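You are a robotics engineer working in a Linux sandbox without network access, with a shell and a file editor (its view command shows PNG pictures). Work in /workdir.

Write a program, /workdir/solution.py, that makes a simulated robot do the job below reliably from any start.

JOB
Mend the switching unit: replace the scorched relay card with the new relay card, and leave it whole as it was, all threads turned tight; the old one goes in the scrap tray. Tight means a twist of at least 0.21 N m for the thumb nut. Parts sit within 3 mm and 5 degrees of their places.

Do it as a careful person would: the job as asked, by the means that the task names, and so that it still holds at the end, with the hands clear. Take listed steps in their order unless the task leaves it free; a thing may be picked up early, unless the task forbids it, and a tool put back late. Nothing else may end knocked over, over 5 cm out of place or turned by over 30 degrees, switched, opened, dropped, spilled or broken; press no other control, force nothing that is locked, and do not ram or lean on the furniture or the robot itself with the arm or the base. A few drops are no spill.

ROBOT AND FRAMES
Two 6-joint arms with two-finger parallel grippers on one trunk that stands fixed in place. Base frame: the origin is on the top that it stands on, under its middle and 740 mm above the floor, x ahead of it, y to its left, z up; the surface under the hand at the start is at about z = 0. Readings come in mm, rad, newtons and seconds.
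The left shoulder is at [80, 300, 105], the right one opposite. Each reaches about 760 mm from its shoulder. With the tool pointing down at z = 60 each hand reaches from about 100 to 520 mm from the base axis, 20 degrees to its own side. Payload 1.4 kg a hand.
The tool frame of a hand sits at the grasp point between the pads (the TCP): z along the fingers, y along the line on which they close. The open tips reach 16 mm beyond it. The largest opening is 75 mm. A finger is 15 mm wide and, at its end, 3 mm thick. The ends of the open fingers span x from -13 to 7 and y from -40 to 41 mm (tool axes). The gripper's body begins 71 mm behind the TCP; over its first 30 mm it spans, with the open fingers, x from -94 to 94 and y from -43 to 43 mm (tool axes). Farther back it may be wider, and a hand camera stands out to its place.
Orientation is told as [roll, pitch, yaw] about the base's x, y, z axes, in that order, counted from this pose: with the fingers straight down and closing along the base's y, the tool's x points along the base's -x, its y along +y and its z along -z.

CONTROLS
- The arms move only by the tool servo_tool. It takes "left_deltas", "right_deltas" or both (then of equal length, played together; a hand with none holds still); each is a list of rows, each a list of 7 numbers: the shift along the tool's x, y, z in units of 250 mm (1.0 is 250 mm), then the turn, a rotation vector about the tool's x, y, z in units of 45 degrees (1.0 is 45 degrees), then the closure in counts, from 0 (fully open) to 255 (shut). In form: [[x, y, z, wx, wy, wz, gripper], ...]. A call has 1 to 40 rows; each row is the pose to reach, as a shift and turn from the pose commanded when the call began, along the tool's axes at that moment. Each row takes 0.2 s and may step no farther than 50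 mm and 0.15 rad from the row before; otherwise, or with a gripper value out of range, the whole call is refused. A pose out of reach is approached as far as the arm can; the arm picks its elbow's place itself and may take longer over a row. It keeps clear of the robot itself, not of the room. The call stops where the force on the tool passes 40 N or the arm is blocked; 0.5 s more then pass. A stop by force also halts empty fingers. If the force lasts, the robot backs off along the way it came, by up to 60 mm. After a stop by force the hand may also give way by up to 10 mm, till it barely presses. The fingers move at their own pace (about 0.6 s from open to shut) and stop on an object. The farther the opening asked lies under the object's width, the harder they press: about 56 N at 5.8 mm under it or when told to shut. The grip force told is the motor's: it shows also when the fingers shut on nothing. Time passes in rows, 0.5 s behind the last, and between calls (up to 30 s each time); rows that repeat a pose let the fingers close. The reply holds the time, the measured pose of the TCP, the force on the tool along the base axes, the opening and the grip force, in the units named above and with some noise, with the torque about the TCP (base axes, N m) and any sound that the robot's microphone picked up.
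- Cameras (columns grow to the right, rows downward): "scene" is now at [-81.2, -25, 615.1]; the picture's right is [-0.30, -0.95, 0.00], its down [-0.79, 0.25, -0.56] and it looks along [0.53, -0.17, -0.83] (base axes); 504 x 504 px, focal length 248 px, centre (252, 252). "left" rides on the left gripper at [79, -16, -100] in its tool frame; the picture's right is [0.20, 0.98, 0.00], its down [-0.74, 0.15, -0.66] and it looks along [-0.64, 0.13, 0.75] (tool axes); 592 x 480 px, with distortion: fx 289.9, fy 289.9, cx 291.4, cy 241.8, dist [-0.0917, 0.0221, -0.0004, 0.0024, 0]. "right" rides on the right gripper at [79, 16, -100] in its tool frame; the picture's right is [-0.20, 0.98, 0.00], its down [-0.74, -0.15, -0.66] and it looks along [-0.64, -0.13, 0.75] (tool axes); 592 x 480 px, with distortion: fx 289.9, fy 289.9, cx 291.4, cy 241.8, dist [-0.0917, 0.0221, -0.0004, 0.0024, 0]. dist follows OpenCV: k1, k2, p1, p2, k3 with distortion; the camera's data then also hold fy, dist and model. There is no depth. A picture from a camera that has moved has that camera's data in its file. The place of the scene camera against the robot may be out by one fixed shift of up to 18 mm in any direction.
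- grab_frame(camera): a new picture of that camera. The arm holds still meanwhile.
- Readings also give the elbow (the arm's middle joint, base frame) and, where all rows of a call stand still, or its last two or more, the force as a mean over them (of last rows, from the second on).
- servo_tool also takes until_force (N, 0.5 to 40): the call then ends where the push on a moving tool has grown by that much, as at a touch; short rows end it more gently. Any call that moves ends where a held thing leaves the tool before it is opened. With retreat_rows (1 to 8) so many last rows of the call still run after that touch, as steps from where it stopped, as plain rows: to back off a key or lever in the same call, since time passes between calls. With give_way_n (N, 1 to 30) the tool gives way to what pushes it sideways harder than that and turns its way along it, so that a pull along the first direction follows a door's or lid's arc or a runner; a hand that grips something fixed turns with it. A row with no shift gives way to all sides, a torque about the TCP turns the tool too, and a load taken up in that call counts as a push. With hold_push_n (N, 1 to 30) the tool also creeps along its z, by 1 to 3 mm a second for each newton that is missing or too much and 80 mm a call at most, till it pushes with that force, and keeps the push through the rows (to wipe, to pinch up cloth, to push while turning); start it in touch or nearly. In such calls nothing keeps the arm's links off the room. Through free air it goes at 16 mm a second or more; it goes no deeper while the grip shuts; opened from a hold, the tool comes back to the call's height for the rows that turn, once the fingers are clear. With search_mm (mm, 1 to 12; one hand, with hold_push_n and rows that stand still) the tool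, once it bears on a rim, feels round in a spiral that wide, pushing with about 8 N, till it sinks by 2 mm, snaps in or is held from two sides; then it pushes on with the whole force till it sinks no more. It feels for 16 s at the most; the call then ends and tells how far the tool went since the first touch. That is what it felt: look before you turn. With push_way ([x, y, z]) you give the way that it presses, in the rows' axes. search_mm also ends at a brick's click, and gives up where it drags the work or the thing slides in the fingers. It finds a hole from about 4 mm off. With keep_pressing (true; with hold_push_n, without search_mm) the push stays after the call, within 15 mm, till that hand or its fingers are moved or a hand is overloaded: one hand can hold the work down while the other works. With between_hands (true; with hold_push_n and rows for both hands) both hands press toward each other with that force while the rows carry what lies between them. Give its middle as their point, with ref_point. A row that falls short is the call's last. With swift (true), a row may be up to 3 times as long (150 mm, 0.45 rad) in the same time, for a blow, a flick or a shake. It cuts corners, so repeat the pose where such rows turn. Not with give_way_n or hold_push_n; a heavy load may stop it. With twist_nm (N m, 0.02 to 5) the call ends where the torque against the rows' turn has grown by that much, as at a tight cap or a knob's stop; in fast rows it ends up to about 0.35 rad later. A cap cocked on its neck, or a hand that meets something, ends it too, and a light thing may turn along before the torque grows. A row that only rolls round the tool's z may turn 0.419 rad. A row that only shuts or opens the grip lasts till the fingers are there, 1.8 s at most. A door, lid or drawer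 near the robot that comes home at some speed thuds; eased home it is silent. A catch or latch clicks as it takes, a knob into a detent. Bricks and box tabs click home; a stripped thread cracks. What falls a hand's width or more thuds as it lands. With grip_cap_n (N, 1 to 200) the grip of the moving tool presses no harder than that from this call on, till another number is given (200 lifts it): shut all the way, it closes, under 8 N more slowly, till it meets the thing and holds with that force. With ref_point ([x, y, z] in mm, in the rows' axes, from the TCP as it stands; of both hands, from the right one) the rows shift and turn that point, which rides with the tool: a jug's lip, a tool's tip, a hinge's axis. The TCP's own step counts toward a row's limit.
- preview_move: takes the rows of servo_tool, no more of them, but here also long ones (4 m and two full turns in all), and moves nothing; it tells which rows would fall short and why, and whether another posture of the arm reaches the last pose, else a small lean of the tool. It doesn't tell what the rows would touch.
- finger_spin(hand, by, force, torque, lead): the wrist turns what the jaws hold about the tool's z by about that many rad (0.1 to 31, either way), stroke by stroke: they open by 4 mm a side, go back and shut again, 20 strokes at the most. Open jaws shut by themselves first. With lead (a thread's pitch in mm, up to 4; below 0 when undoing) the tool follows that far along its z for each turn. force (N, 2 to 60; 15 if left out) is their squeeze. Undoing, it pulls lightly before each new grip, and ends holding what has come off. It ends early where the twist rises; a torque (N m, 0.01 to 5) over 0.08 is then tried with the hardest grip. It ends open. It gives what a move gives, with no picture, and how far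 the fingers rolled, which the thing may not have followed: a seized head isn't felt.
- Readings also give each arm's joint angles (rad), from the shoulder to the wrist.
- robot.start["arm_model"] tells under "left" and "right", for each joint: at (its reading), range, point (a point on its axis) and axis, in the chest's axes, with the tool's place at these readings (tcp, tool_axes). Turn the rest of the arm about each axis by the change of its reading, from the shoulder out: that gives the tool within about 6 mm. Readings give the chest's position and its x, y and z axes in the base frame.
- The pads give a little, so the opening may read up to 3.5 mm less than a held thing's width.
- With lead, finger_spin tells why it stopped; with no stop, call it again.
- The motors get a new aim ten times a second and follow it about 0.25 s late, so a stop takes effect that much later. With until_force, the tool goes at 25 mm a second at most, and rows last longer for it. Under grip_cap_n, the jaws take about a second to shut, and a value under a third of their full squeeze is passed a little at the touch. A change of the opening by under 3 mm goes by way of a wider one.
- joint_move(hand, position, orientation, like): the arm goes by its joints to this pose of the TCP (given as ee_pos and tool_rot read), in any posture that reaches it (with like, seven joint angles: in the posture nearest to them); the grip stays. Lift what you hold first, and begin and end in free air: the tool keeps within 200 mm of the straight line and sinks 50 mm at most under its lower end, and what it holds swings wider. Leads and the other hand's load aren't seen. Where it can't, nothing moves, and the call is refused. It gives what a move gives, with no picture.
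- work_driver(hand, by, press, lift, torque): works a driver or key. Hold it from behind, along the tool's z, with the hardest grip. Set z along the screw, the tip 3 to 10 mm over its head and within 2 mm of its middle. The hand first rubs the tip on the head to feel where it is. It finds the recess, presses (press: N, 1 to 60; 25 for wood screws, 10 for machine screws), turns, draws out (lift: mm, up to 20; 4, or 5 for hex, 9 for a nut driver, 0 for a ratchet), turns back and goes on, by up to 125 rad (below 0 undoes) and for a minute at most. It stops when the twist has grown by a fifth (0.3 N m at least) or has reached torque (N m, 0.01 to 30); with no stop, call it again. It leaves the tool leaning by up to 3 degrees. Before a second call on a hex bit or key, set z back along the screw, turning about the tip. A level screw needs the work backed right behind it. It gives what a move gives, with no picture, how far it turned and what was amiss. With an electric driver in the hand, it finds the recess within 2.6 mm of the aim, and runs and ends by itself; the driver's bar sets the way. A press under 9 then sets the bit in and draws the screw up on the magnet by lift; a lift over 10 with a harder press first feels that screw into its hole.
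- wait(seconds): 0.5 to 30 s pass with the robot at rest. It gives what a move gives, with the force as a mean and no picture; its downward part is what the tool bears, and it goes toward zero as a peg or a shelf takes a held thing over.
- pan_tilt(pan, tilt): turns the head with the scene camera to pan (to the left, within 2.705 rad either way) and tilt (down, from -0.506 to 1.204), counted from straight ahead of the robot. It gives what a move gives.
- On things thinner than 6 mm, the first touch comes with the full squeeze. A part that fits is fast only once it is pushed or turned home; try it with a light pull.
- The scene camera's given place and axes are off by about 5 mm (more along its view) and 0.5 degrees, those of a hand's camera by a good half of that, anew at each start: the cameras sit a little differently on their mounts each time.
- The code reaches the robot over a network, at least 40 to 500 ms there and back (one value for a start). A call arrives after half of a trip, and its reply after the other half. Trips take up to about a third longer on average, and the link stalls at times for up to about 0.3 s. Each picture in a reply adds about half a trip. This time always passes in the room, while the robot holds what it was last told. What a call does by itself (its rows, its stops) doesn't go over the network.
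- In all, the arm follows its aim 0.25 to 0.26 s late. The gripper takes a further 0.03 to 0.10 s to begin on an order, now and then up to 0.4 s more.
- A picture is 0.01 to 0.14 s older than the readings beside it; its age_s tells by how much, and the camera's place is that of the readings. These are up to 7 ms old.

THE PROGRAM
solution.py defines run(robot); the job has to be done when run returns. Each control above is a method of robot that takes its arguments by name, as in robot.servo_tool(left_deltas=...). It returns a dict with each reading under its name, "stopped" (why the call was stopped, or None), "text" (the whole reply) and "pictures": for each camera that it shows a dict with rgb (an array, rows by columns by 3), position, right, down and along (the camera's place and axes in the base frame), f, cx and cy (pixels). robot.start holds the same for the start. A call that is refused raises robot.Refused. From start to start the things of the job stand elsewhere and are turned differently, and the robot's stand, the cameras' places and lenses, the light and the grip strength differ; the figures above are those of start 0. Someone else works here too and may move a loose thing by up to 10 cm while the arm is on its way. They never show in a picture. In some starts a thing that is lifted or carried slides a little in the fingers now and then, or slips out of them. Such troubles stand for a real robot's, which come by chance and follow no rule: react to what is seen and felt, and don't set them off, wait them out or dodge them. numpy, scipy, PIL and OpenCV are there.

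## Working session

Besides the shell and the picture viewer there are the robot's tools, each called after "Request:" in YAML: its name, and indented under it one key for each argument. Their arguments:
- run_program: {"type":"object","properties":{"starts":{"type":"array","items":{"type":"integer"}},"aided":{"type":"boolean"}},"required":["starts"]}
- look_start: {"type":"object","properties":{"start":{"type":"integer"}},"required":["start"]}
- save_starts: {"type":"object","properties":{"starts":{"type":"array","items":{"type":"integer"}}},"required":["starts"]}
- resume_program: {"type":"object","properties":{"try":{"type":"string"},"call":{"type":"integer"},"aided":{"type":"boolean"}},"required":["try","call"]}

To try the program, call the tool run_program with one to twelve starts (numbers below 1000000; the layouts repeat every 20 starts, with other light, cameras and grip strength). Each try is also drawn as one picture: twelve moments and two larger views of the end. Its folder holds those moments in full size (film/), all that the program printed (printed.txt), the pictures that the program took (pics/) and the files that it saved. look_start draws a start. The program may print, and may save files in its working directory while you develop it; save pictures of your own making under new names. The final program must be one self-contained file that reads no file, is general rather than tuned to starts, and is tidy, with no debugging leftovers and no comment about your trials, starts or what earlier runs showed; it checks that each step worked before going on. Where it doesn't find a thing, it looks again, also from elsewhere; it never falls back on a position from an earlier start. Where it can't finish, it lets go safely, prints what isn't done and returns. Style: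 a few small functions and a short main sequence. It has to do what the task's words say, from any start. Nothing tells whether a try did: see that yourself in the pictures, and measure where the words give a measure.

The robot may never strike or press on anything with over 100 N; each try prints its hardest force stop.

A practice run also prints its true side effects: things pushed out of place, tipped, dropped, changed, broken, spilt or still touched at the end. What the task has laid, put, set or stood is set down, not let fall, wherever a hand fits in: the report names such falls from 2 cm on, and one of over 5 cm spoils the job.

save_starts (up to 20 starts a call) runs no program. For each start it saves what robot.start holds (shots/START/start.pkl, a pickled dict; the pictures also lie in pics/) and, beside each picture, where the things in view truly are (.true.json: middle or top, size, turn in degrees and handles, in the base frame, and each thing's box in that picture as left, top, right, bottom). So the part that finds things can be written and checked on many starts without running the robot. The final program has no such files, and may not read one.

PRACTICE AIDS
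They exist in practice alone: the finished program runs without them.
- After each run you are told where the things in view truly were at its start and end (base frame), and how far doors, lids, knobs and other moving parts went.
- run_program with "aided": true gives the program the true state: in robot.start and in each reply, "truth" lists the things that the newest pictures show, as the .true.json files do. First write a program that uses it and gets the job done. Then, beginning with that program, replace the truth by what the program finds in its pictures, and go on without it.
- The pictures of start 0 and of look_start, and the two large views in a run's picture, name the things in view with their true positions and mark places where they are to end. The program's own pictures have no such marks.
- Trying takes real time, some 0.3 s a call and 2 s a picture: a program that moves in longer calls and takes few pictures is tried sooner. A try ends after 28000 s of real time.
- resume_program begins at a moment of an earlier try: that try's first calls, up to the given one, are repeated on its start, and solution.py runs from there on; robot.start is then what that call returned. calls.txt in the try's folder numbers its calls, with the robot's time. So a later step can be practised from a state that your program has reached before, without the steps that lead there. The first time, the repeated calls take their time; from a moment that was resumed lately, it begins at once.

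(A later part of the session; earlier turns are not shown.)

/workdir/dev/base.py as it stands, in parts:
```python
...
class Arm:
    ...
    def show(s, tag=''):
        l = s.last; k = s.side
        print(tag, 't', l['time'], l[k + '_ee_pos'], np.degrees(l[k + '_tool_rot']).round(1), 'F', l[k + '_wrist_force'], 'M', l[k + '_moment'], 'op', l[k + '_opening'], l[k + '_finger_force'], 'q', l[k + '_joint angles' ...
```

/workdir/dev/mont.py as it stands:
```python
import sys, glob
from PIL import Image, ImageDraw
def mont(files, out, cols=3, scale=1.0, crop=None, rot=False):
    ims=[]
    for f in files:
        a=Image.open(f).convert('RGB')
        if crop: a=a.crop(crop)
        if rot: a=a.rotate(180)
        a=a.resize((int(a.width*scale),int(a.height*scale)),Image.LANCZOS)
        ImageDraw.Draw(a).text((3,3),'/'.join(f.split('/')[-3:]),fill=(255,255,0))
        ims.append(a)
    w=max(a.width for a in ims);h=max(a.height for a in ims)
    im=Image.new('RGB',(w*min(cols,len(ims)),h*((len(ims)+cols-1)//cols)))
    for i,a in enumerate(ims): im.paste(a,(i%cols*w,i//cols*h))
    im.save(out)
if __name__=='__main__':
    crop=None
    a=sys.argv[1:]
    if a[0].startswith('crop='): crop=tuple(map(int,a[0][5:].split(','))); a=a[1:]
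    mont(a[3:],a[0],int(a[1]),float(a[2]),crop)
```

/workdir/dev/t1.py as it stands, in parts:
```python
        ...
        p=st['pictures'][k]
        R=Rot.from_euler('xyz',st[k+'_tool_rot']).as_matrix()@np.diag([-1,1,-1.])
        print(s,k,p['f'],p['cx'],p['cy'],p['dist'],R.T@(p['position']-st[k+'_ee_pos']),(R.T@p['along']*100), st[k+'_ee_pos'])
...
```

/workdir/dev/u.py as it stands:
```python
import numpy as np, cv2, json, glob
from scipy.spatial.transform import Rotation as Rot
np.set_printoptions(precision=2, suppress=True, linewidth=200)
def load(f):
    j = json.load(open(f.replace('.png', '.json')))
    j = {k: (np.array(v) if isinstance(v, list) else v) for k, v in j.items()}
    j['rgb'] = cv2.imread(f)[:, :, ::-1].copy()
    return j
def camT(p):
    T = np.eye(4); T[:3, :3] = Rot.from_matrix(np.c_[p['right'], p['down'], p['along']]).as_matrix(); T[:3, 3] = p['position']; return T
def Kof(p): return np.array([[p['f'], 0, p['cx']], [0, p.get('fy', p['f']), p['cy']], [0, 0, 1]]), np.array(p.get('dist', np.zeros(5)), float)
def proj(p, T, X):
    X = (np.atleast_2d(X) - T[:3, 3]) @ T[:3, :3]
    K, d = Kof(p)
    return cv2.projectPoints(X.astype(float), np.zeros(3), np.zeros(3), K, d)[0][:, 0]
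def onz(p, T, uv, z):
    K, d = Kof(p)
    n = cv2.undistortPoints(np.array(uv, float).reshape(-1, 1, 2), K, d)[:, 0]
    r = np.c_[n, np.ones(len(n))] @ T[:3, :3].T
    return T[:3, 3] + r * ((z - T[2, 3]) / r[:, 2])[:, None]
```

Request:
run_program:
  starts: [2]
  aided: true

```text
start 2: the program ran to its end; ended at 144 s after 128 calls; force stops 0; side effects: none; picture: runs/003_start2/film.png
truly, at the start (base frame, mm): relay card middle [426.0, 234.0, 11.0], turned 112.0 degrees; clear guard middle [338.0, 58.0, 68.0], turned -90.0 degrees; link plug middle [338.0, 110.0, 50.0], turned -90.0 degrees; thumb nut middle [338.0, 156.0, 79.0], turned -90.0 degrees; link plug middle [338.0, 6.0, 50.0], turned -90.0 degrees; thumb nut middle [338.0, -40.0, 79.0], turned -90.0 degrees; scorched relay card middle [338.0, 58.0, 41.0], turned -90.0 degrees; scrap tray top [223.0, -201.0, 4.0], turned -72.0 degrees; scrap tray middle [223.0, -201.0, 15.0], turned -72.0 degrees; leaflet middle [618.0, 71.0, 133.0], turned -89.0 degrees
truly, at the end (base frame, mm): relay card middle [426.0, 234.0, 11.0], turned 112.0 degrees; clear guard middle [338.0, 58.0, 68.0], turned -90.0 degrees; link plug middle [338.0, 110.0, 50.0], turned -90.0 degrees; thumb nut middle [338.0, 156.0, 79.0], turned -90.0 degrees; link plug middle [338.0, 6.0, 50.0], turned -90.0 degrees; thumb nut middle [338.0, -40.0, 79.0], turned -90.0 degrees; scorched relay card middle [338.0, 58.0, 41.0], turned -90.0 degrees; scrap tray top [223.0, -201.0, 4.0], turned -72.0 degrees; scrap tray middle [223.0, -201.0, 15.0], turned -72.0 degrees; leaflet middle [618.0, 71.0, 133.0], turned -89.0 degrees
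 q [1.293, 0.278, 0.0, 1.768, 1.094, 1.571, -0.452] None
g64 t 89.6 [160.4, -18.0, 59.9] [  0.   -0.1 100. ] F [-1.1, -2.1, -0.7] M [0.01, 0.01, -0.02] op 55.8 0.0 q [1.293, 0.278, 0.0, 1.766, 1.094, 1.571, -0.452] None
g128 t 91.1 [160.4, -17.9, 59.9] [  0.   -0.1 100. ] F [-1.5, -2.0, -0.3] M [0.0, -0.02, 0.0] op 37.2 0.0 q [1.293, 0.278, 0.0, 1.766, 1.094, 1.571, -0.454] None
g192 t 92.6 [160.5, -18.0, 60.0] [  0.   -0.1 100. ] F [0.2, -0.6, -0.2] M [-0.03, 0.02, 0.01] op 18.8 0.0 q [1.293, 0.278, 0.0, 1.766, 1.094, 1.571, -0.454] None
g255 t 94.1 [160.2, -17.8, 60.0] [ 0.000e+00 -1.000e-01  1.001e+02] F [-0.3, -1.3, -1.4] M [-0.03, 0.02, -0.05] op 0.0 43.0 q [1.293, 0.278, 0.0, 1.766, 1.094, 1.571, -0.452] None
u t 101.2 [337.9, -40.5, 128.1] [-0.3  0.2 -0.1] F [7.5, 6.9, 3.3] M [0.02, 0.05, 0.05] op 75.0 0.0 q [0.679, 0.588, 0.0, 1.049, 1.51, 1.571, 0.681] None
u t 104.4 [338.0, -40.8, 129.6] [ -0.1   0.1 -45.2] F [0.3, -0.1, -0.8] M [-0.04, 0.04, 0.02] op 75.0 0.1 q [0.635, 0.445, 0.0, 1.262, 1.438, 1.569, 1.424] None
u t 108.9 [343.2, -37.2, 132.6] [-0.1 -2.3 44.5] F [-2.5, -1.5, -1.0] M [0.07, -0.06, -0.01] op 75.0 0.0 q [0.75, 0.625, 0.0, 0.965, 1.511, 1.571, -0.026] None
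u t 112.2 [335.9, -39.8, 130.8] [ 0.2  0.1 90. ] F [4.0, 4.6, 2.1] M [-0.03, 0.04, 0.02] op 75.0 0.1 q [0.834, 0.574, 0.0, 1.061, 1.51, 1.569, -0.737] None
u t 115.3 [338.0, -40.1, 130.4] [0.00e+00 1.00e-01 1.35e+02] F [-2.0, -2.7, -2.3] M [-0.03, -0.01, 0.03] op 75.0 0.0 q [0.867, 0.433, 0.0, 1.276, 1.435, 1.573, -1.489] None
u t 118.1 [338.1, -8.7, 129.4] [  1.1  -4.6 106.6] F [-0.8, -1.1, -0.1] M [0.12, -0.03, 0.05] op 75.0 0.0 q [0.867, 0.616, 0.0, 0.986, 1.511, 1.492, -0.993] None
u t 120.1 [337.6, -3.9, 128.1] [  1.7  -5.9 105.3] F [-2.6, -0.8, -1.3] M [0.06, -0.03, 0.03] op 75.0 0.1 q [0.866, 0.63, 0.0, 0.967, 1.511, 1.47, -0.972] None
u t 124.8 [300.0, 19.5, 130.2] [  9.6 -14.9  -0.1] F [-3.2, -3.6, -3.0] M [0.03, 0.04, -0.01] op 75.0 0.0 q [0.881, 0.326, 0.0, 1.422, 1.098, 1.66, 0.848] None
side t 138.3 [189.7, -59.4, 109.4] [  0.2 -50.2  89.6] F [4.6, 0.5, 1.9] M [0.0, 0.13, 0.02] op 75.0 0.1 q [0.827, -0.506, 0.0, 2.44, 0.483, 1.025, -0.527] None
side t 141.5 [189.6, -59.4, 109.4] [  0.3 -50.2  89.6] F [1.6, 0.1, 0.8] M [-0.02, 0.05, -0.02] op 75.0 0.0 q [0.827, -0.506, 0.0, 2.44, 0.483, 1.025, -0.527] None
side t 143.7 [189.5, -59.4, 109.3] [  0.3 -50.2  89.6] F [1.1, 0.3, 1.0] M [-0.02, 0.03, -0.03] op 75.0 0.1 q [0.827, -0.506, 0.0, 2.44, 0.483, 1.025, -0.527] None
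```

```bash
cd /workdir; ls runs/003_start2/pics/*.png | wc -l; f=(runs/003_start2/pics/*.png); python3 dev/mont.py pics/a.png 3 1.1 ${f[3]} ${f[5]} ${f[7]} ${f[@]: -3}; python3 dev/mont.py pics/b.png 6 0.55 ${f[@]:8:16} ${f[@]:29:8}
```

```text
40
```

View /workdir/pics/a.png

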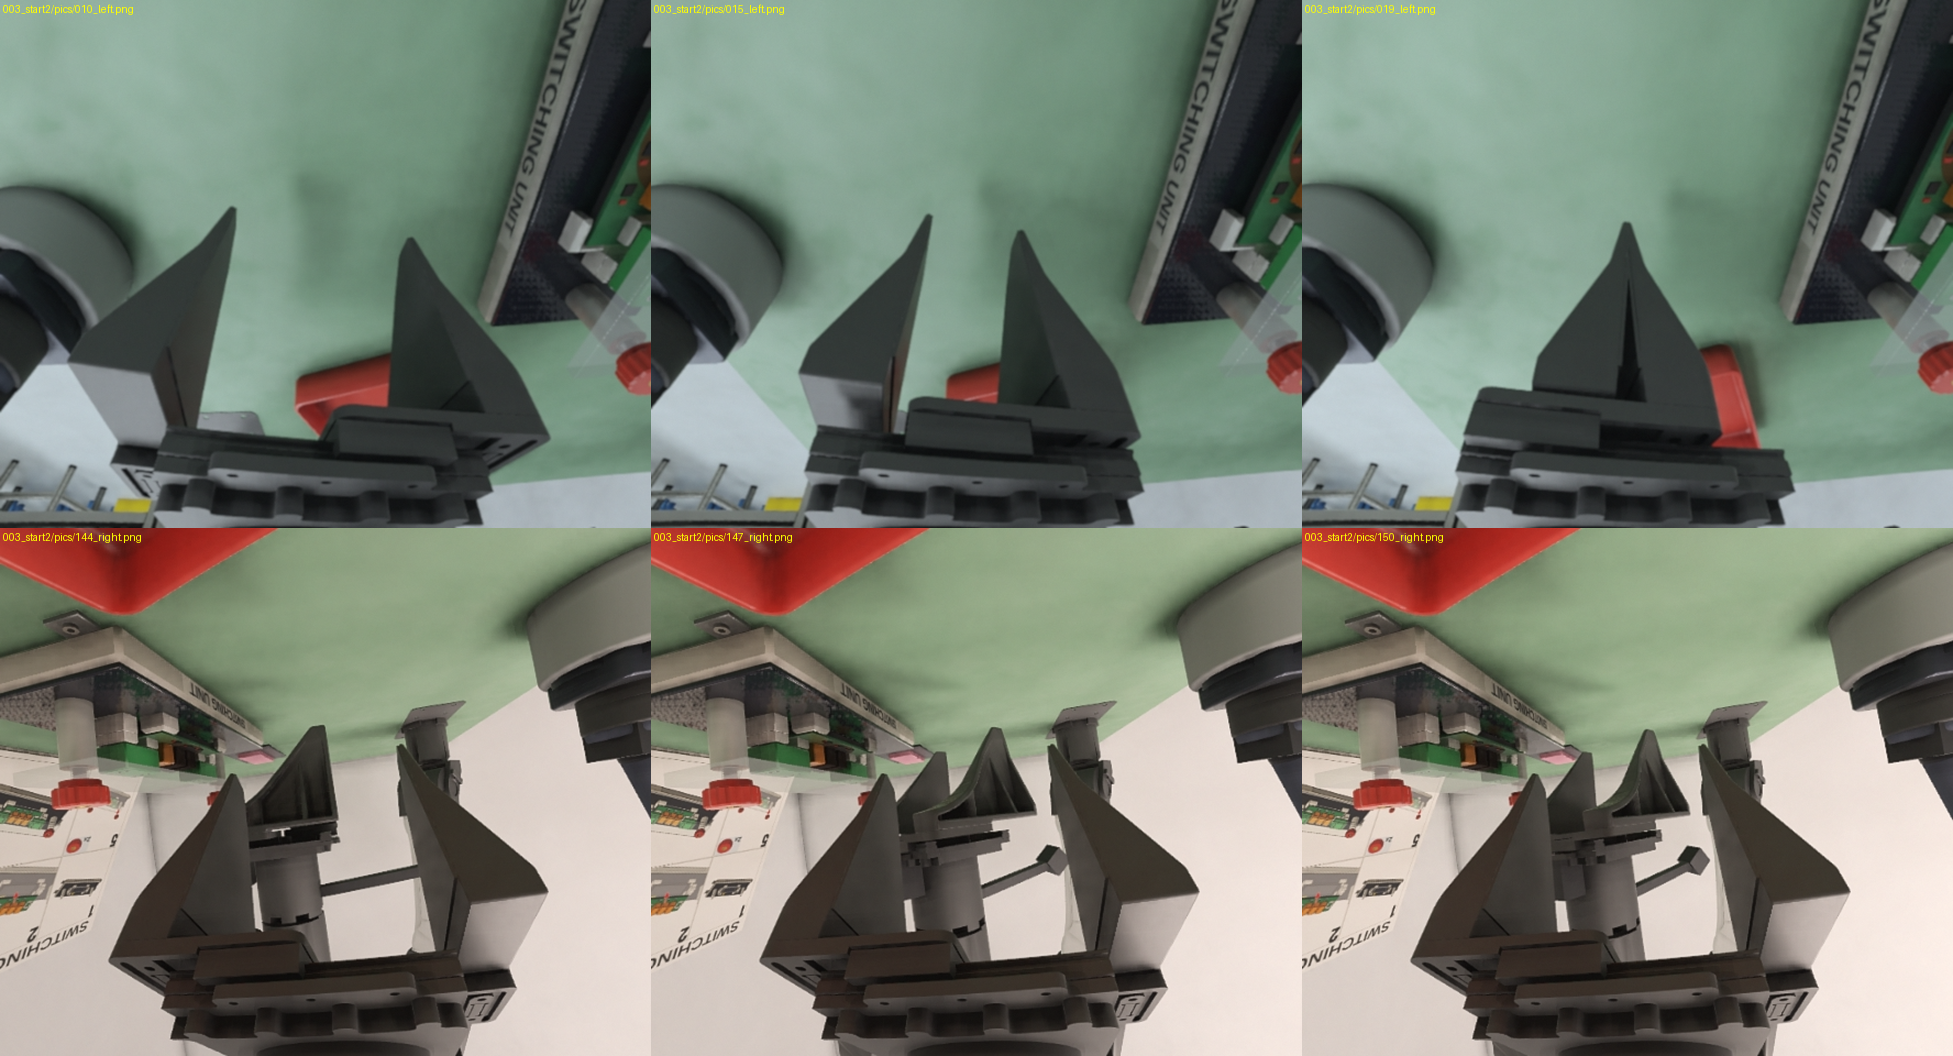

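View /workdir/pics/b.png

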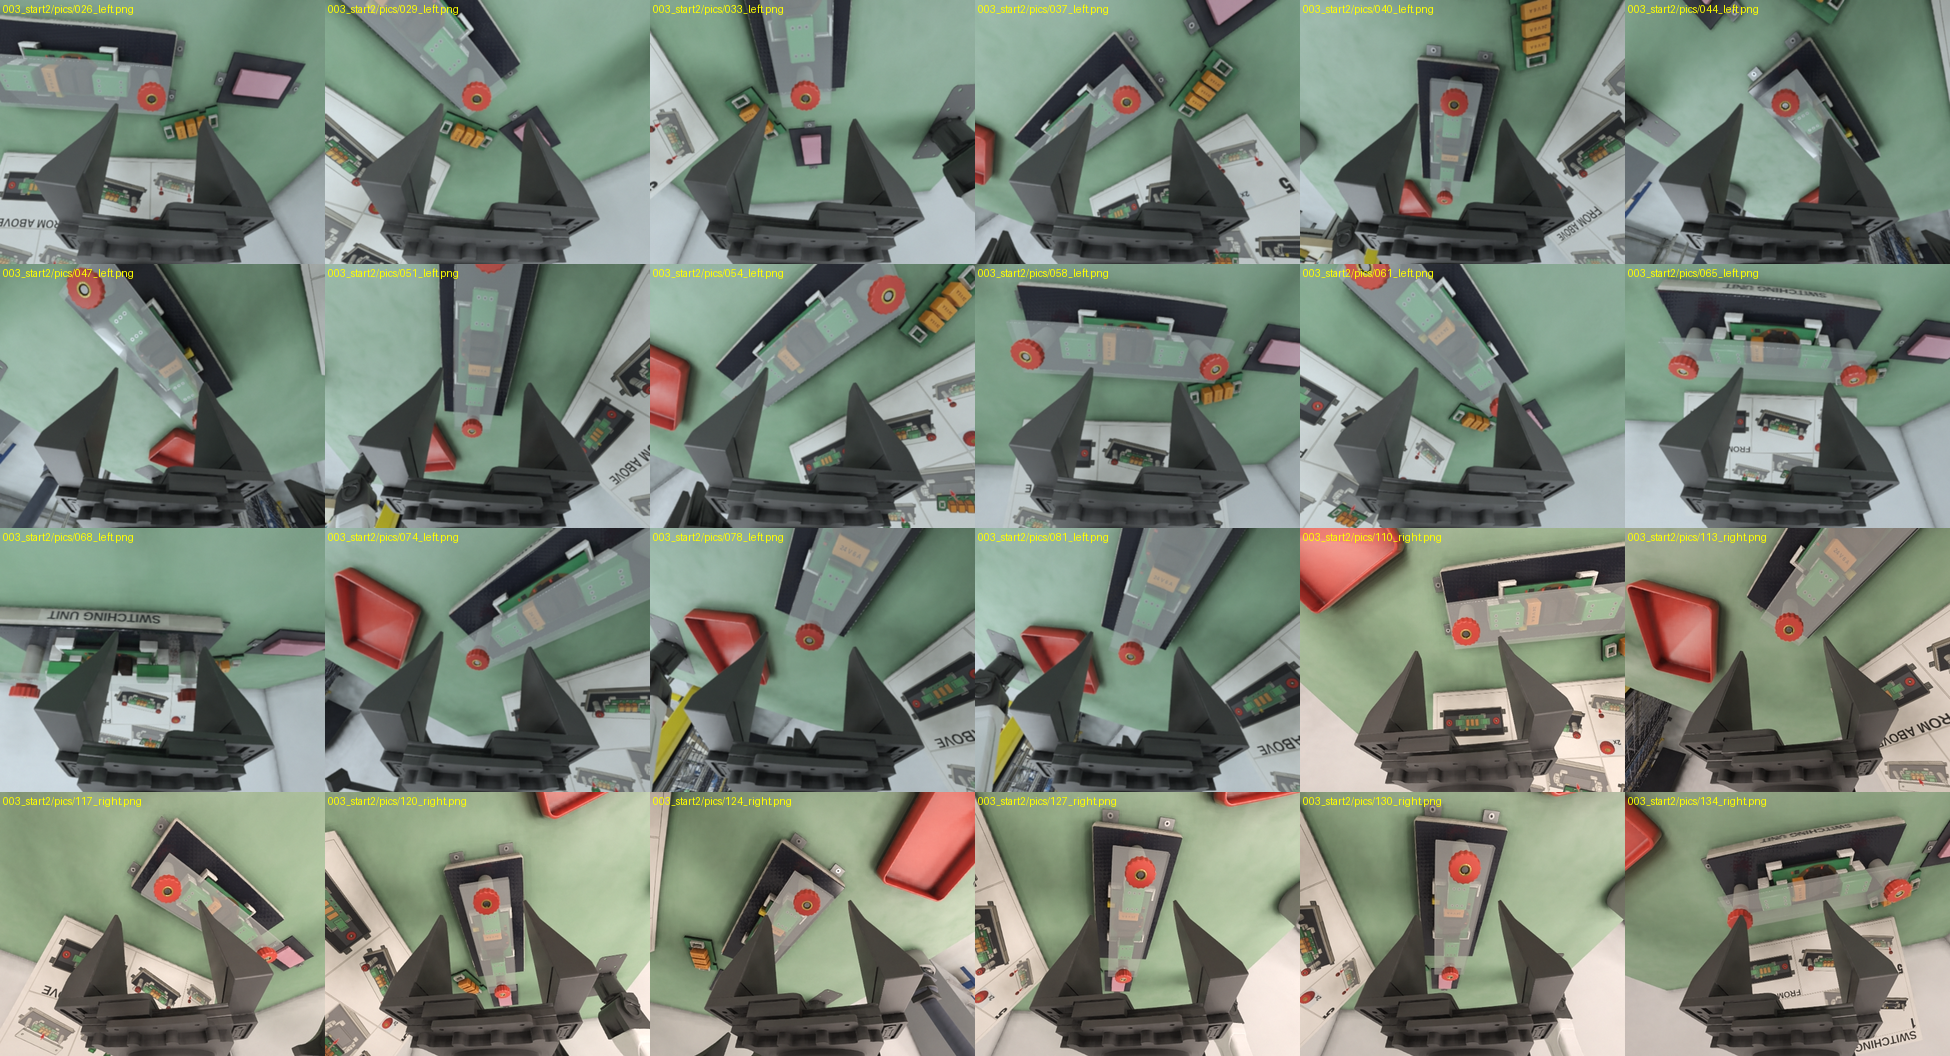

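```bash
cd /workdir/dev; cat > t3.py <<'EOF'
from u import *
import pickle
D=pickle.load(open('/workdir/runs/003_start2/log.pkl','rb'))
log=D['log']
ims=[]
for e in [log[0],log[2],log[4]]:
    im=cv2.resize(e['pic']['rgb'][170:440,50:510],None,fx=2,fy=2,interpolation=cv2.INTER_CUBIC)
    im=(255*(im/255.)**.6).astype(np.uint8)
    for x in range(50,510,50):
        cv2.line(im,((x-50)*2,0),((x-50)*2,8),(255,0,0)); cv2.putText(im,str(x),((x-50)*2,20),0,.4,(255,0,0))
    ims.append(im)
e=log[-3]
im=cv2.resize(e['pic']['rgb'][160:295,180:410],None,fx=4,fy=4,interpolation=cv2.INTER_CUBIC)
ims.append((255*(im/255.)**.6).astype(np.uint8))
cv2.imwrite('../pics/a.png',np.vstack([np.hstack(ims[:2]),np.hstack(ims[2:])])[:,:,::-1])
print([e['last']['left_opening'] for e in log[:5]])
# FK check
for side in ('left','right'):
  m=D['start']['arm_model'][side]
  for e in log:
    if e['side']!=side: continue
    q=np.array(e['last'][side+'_joint angles']); T=np.eye(4)
    for a,pt,ax,qq in zip(m['at'],m['point'],m['axis'],q):
        R=Rot.from_rotvec(np.array(ax)*(qq-a)).as_matrix(); S=np.eye(4); S[:3,:3]=R; S[:3,3]=pt-R@pt; T=T@S
    p=T[:3,:3]@m['tcp']+T[:3,3]+D['start']['chest position']; R=T[:3,:3]@np.array(m['tool_axes']).T
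    Rr=Rot.from_euler('xyz',e['last'][side+'_tool_rot']).as_matrix()@np.diag([-1,1,-1.])
    C=camT(e['pic'])
    if log.index(e)%3==0: print(side,p-e['last'][side+'_ee_pos'],Rot.from_matrix(R@Rr.T).as_rotvec(degrees=True),Rr.T@(C[:3,3]-e['last'][side+'_ee_pos']),Rot.from_matrix(Rr.T@C[:3,:3]).as_rotvec(degrees=True))
EOF
sed -i 's/if log.index(e)%3==0: /if np.random.rand()<.4: /' t3.py; python3 t3.py
```

```text
[75.2, 55.9, 36.9, 18.8, 0.2]
left [-0.3   0.24 -0.25] [ 0.05  0.05 -0.05] [  78.04  -16.01 -100.62] [-34.33 -28.    74.71]
left [-0.2   0.52 -0.28] [0.16 0.08 0.01] [  77.68  -15.74 -100.52] [-34.3  -27.96  74.71]
left [-0.37 -0.16 -0.2 ] [ 0.07  0.   -0.05] [  78.68  -16.07 -100.62] [-34.39 -27.94  74.58]
left [-0.08  0.13  0.07] [ 0.03 -0.05 -0.05] [  78.    -17.06 -100.59] [-34.44 -28.01  74.73]
left [-0.05  0.08  0.06] [-0.04 -0.03 -0.01] [  78.18  -17.18 -100.53] [-34.3  -28.06  74.67]
left [-0.25  0.45  0.1 ] [0.1  0.02 0.13] [  77.45  -17.   -100.69] [-34.35 -27.92  74.66]
right [-0.02 -0.21 -0.02] [-0.15 -0.07 -0.  ] [ 77.38  16.73 -99.51] [-29.4  -36.19  96.79]
right [0.03 0.48 0.3 ] [ 0.08 -0.08  0.11] [ 77.4   16.6  -99.35] [-29.48 -36.23  96.77]
right [0.24 0.27 0.3 ] [ 0.08 -0.08 -0.12] [ 77.38  16.66 -99.35] [-29.46 -36.26  96.83]
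right [ 0.19 -0.18  0.01] [ 0.05  0.01 -0.06] [ 78.33  16.44 -99.24] [-29.52 -36.28  96.84]
right [0.12 0.08 0.25] [0.08 0.04 0.02] [ 77.78  16.48 -99.24] [-29.59 -36.2   96.84]
```

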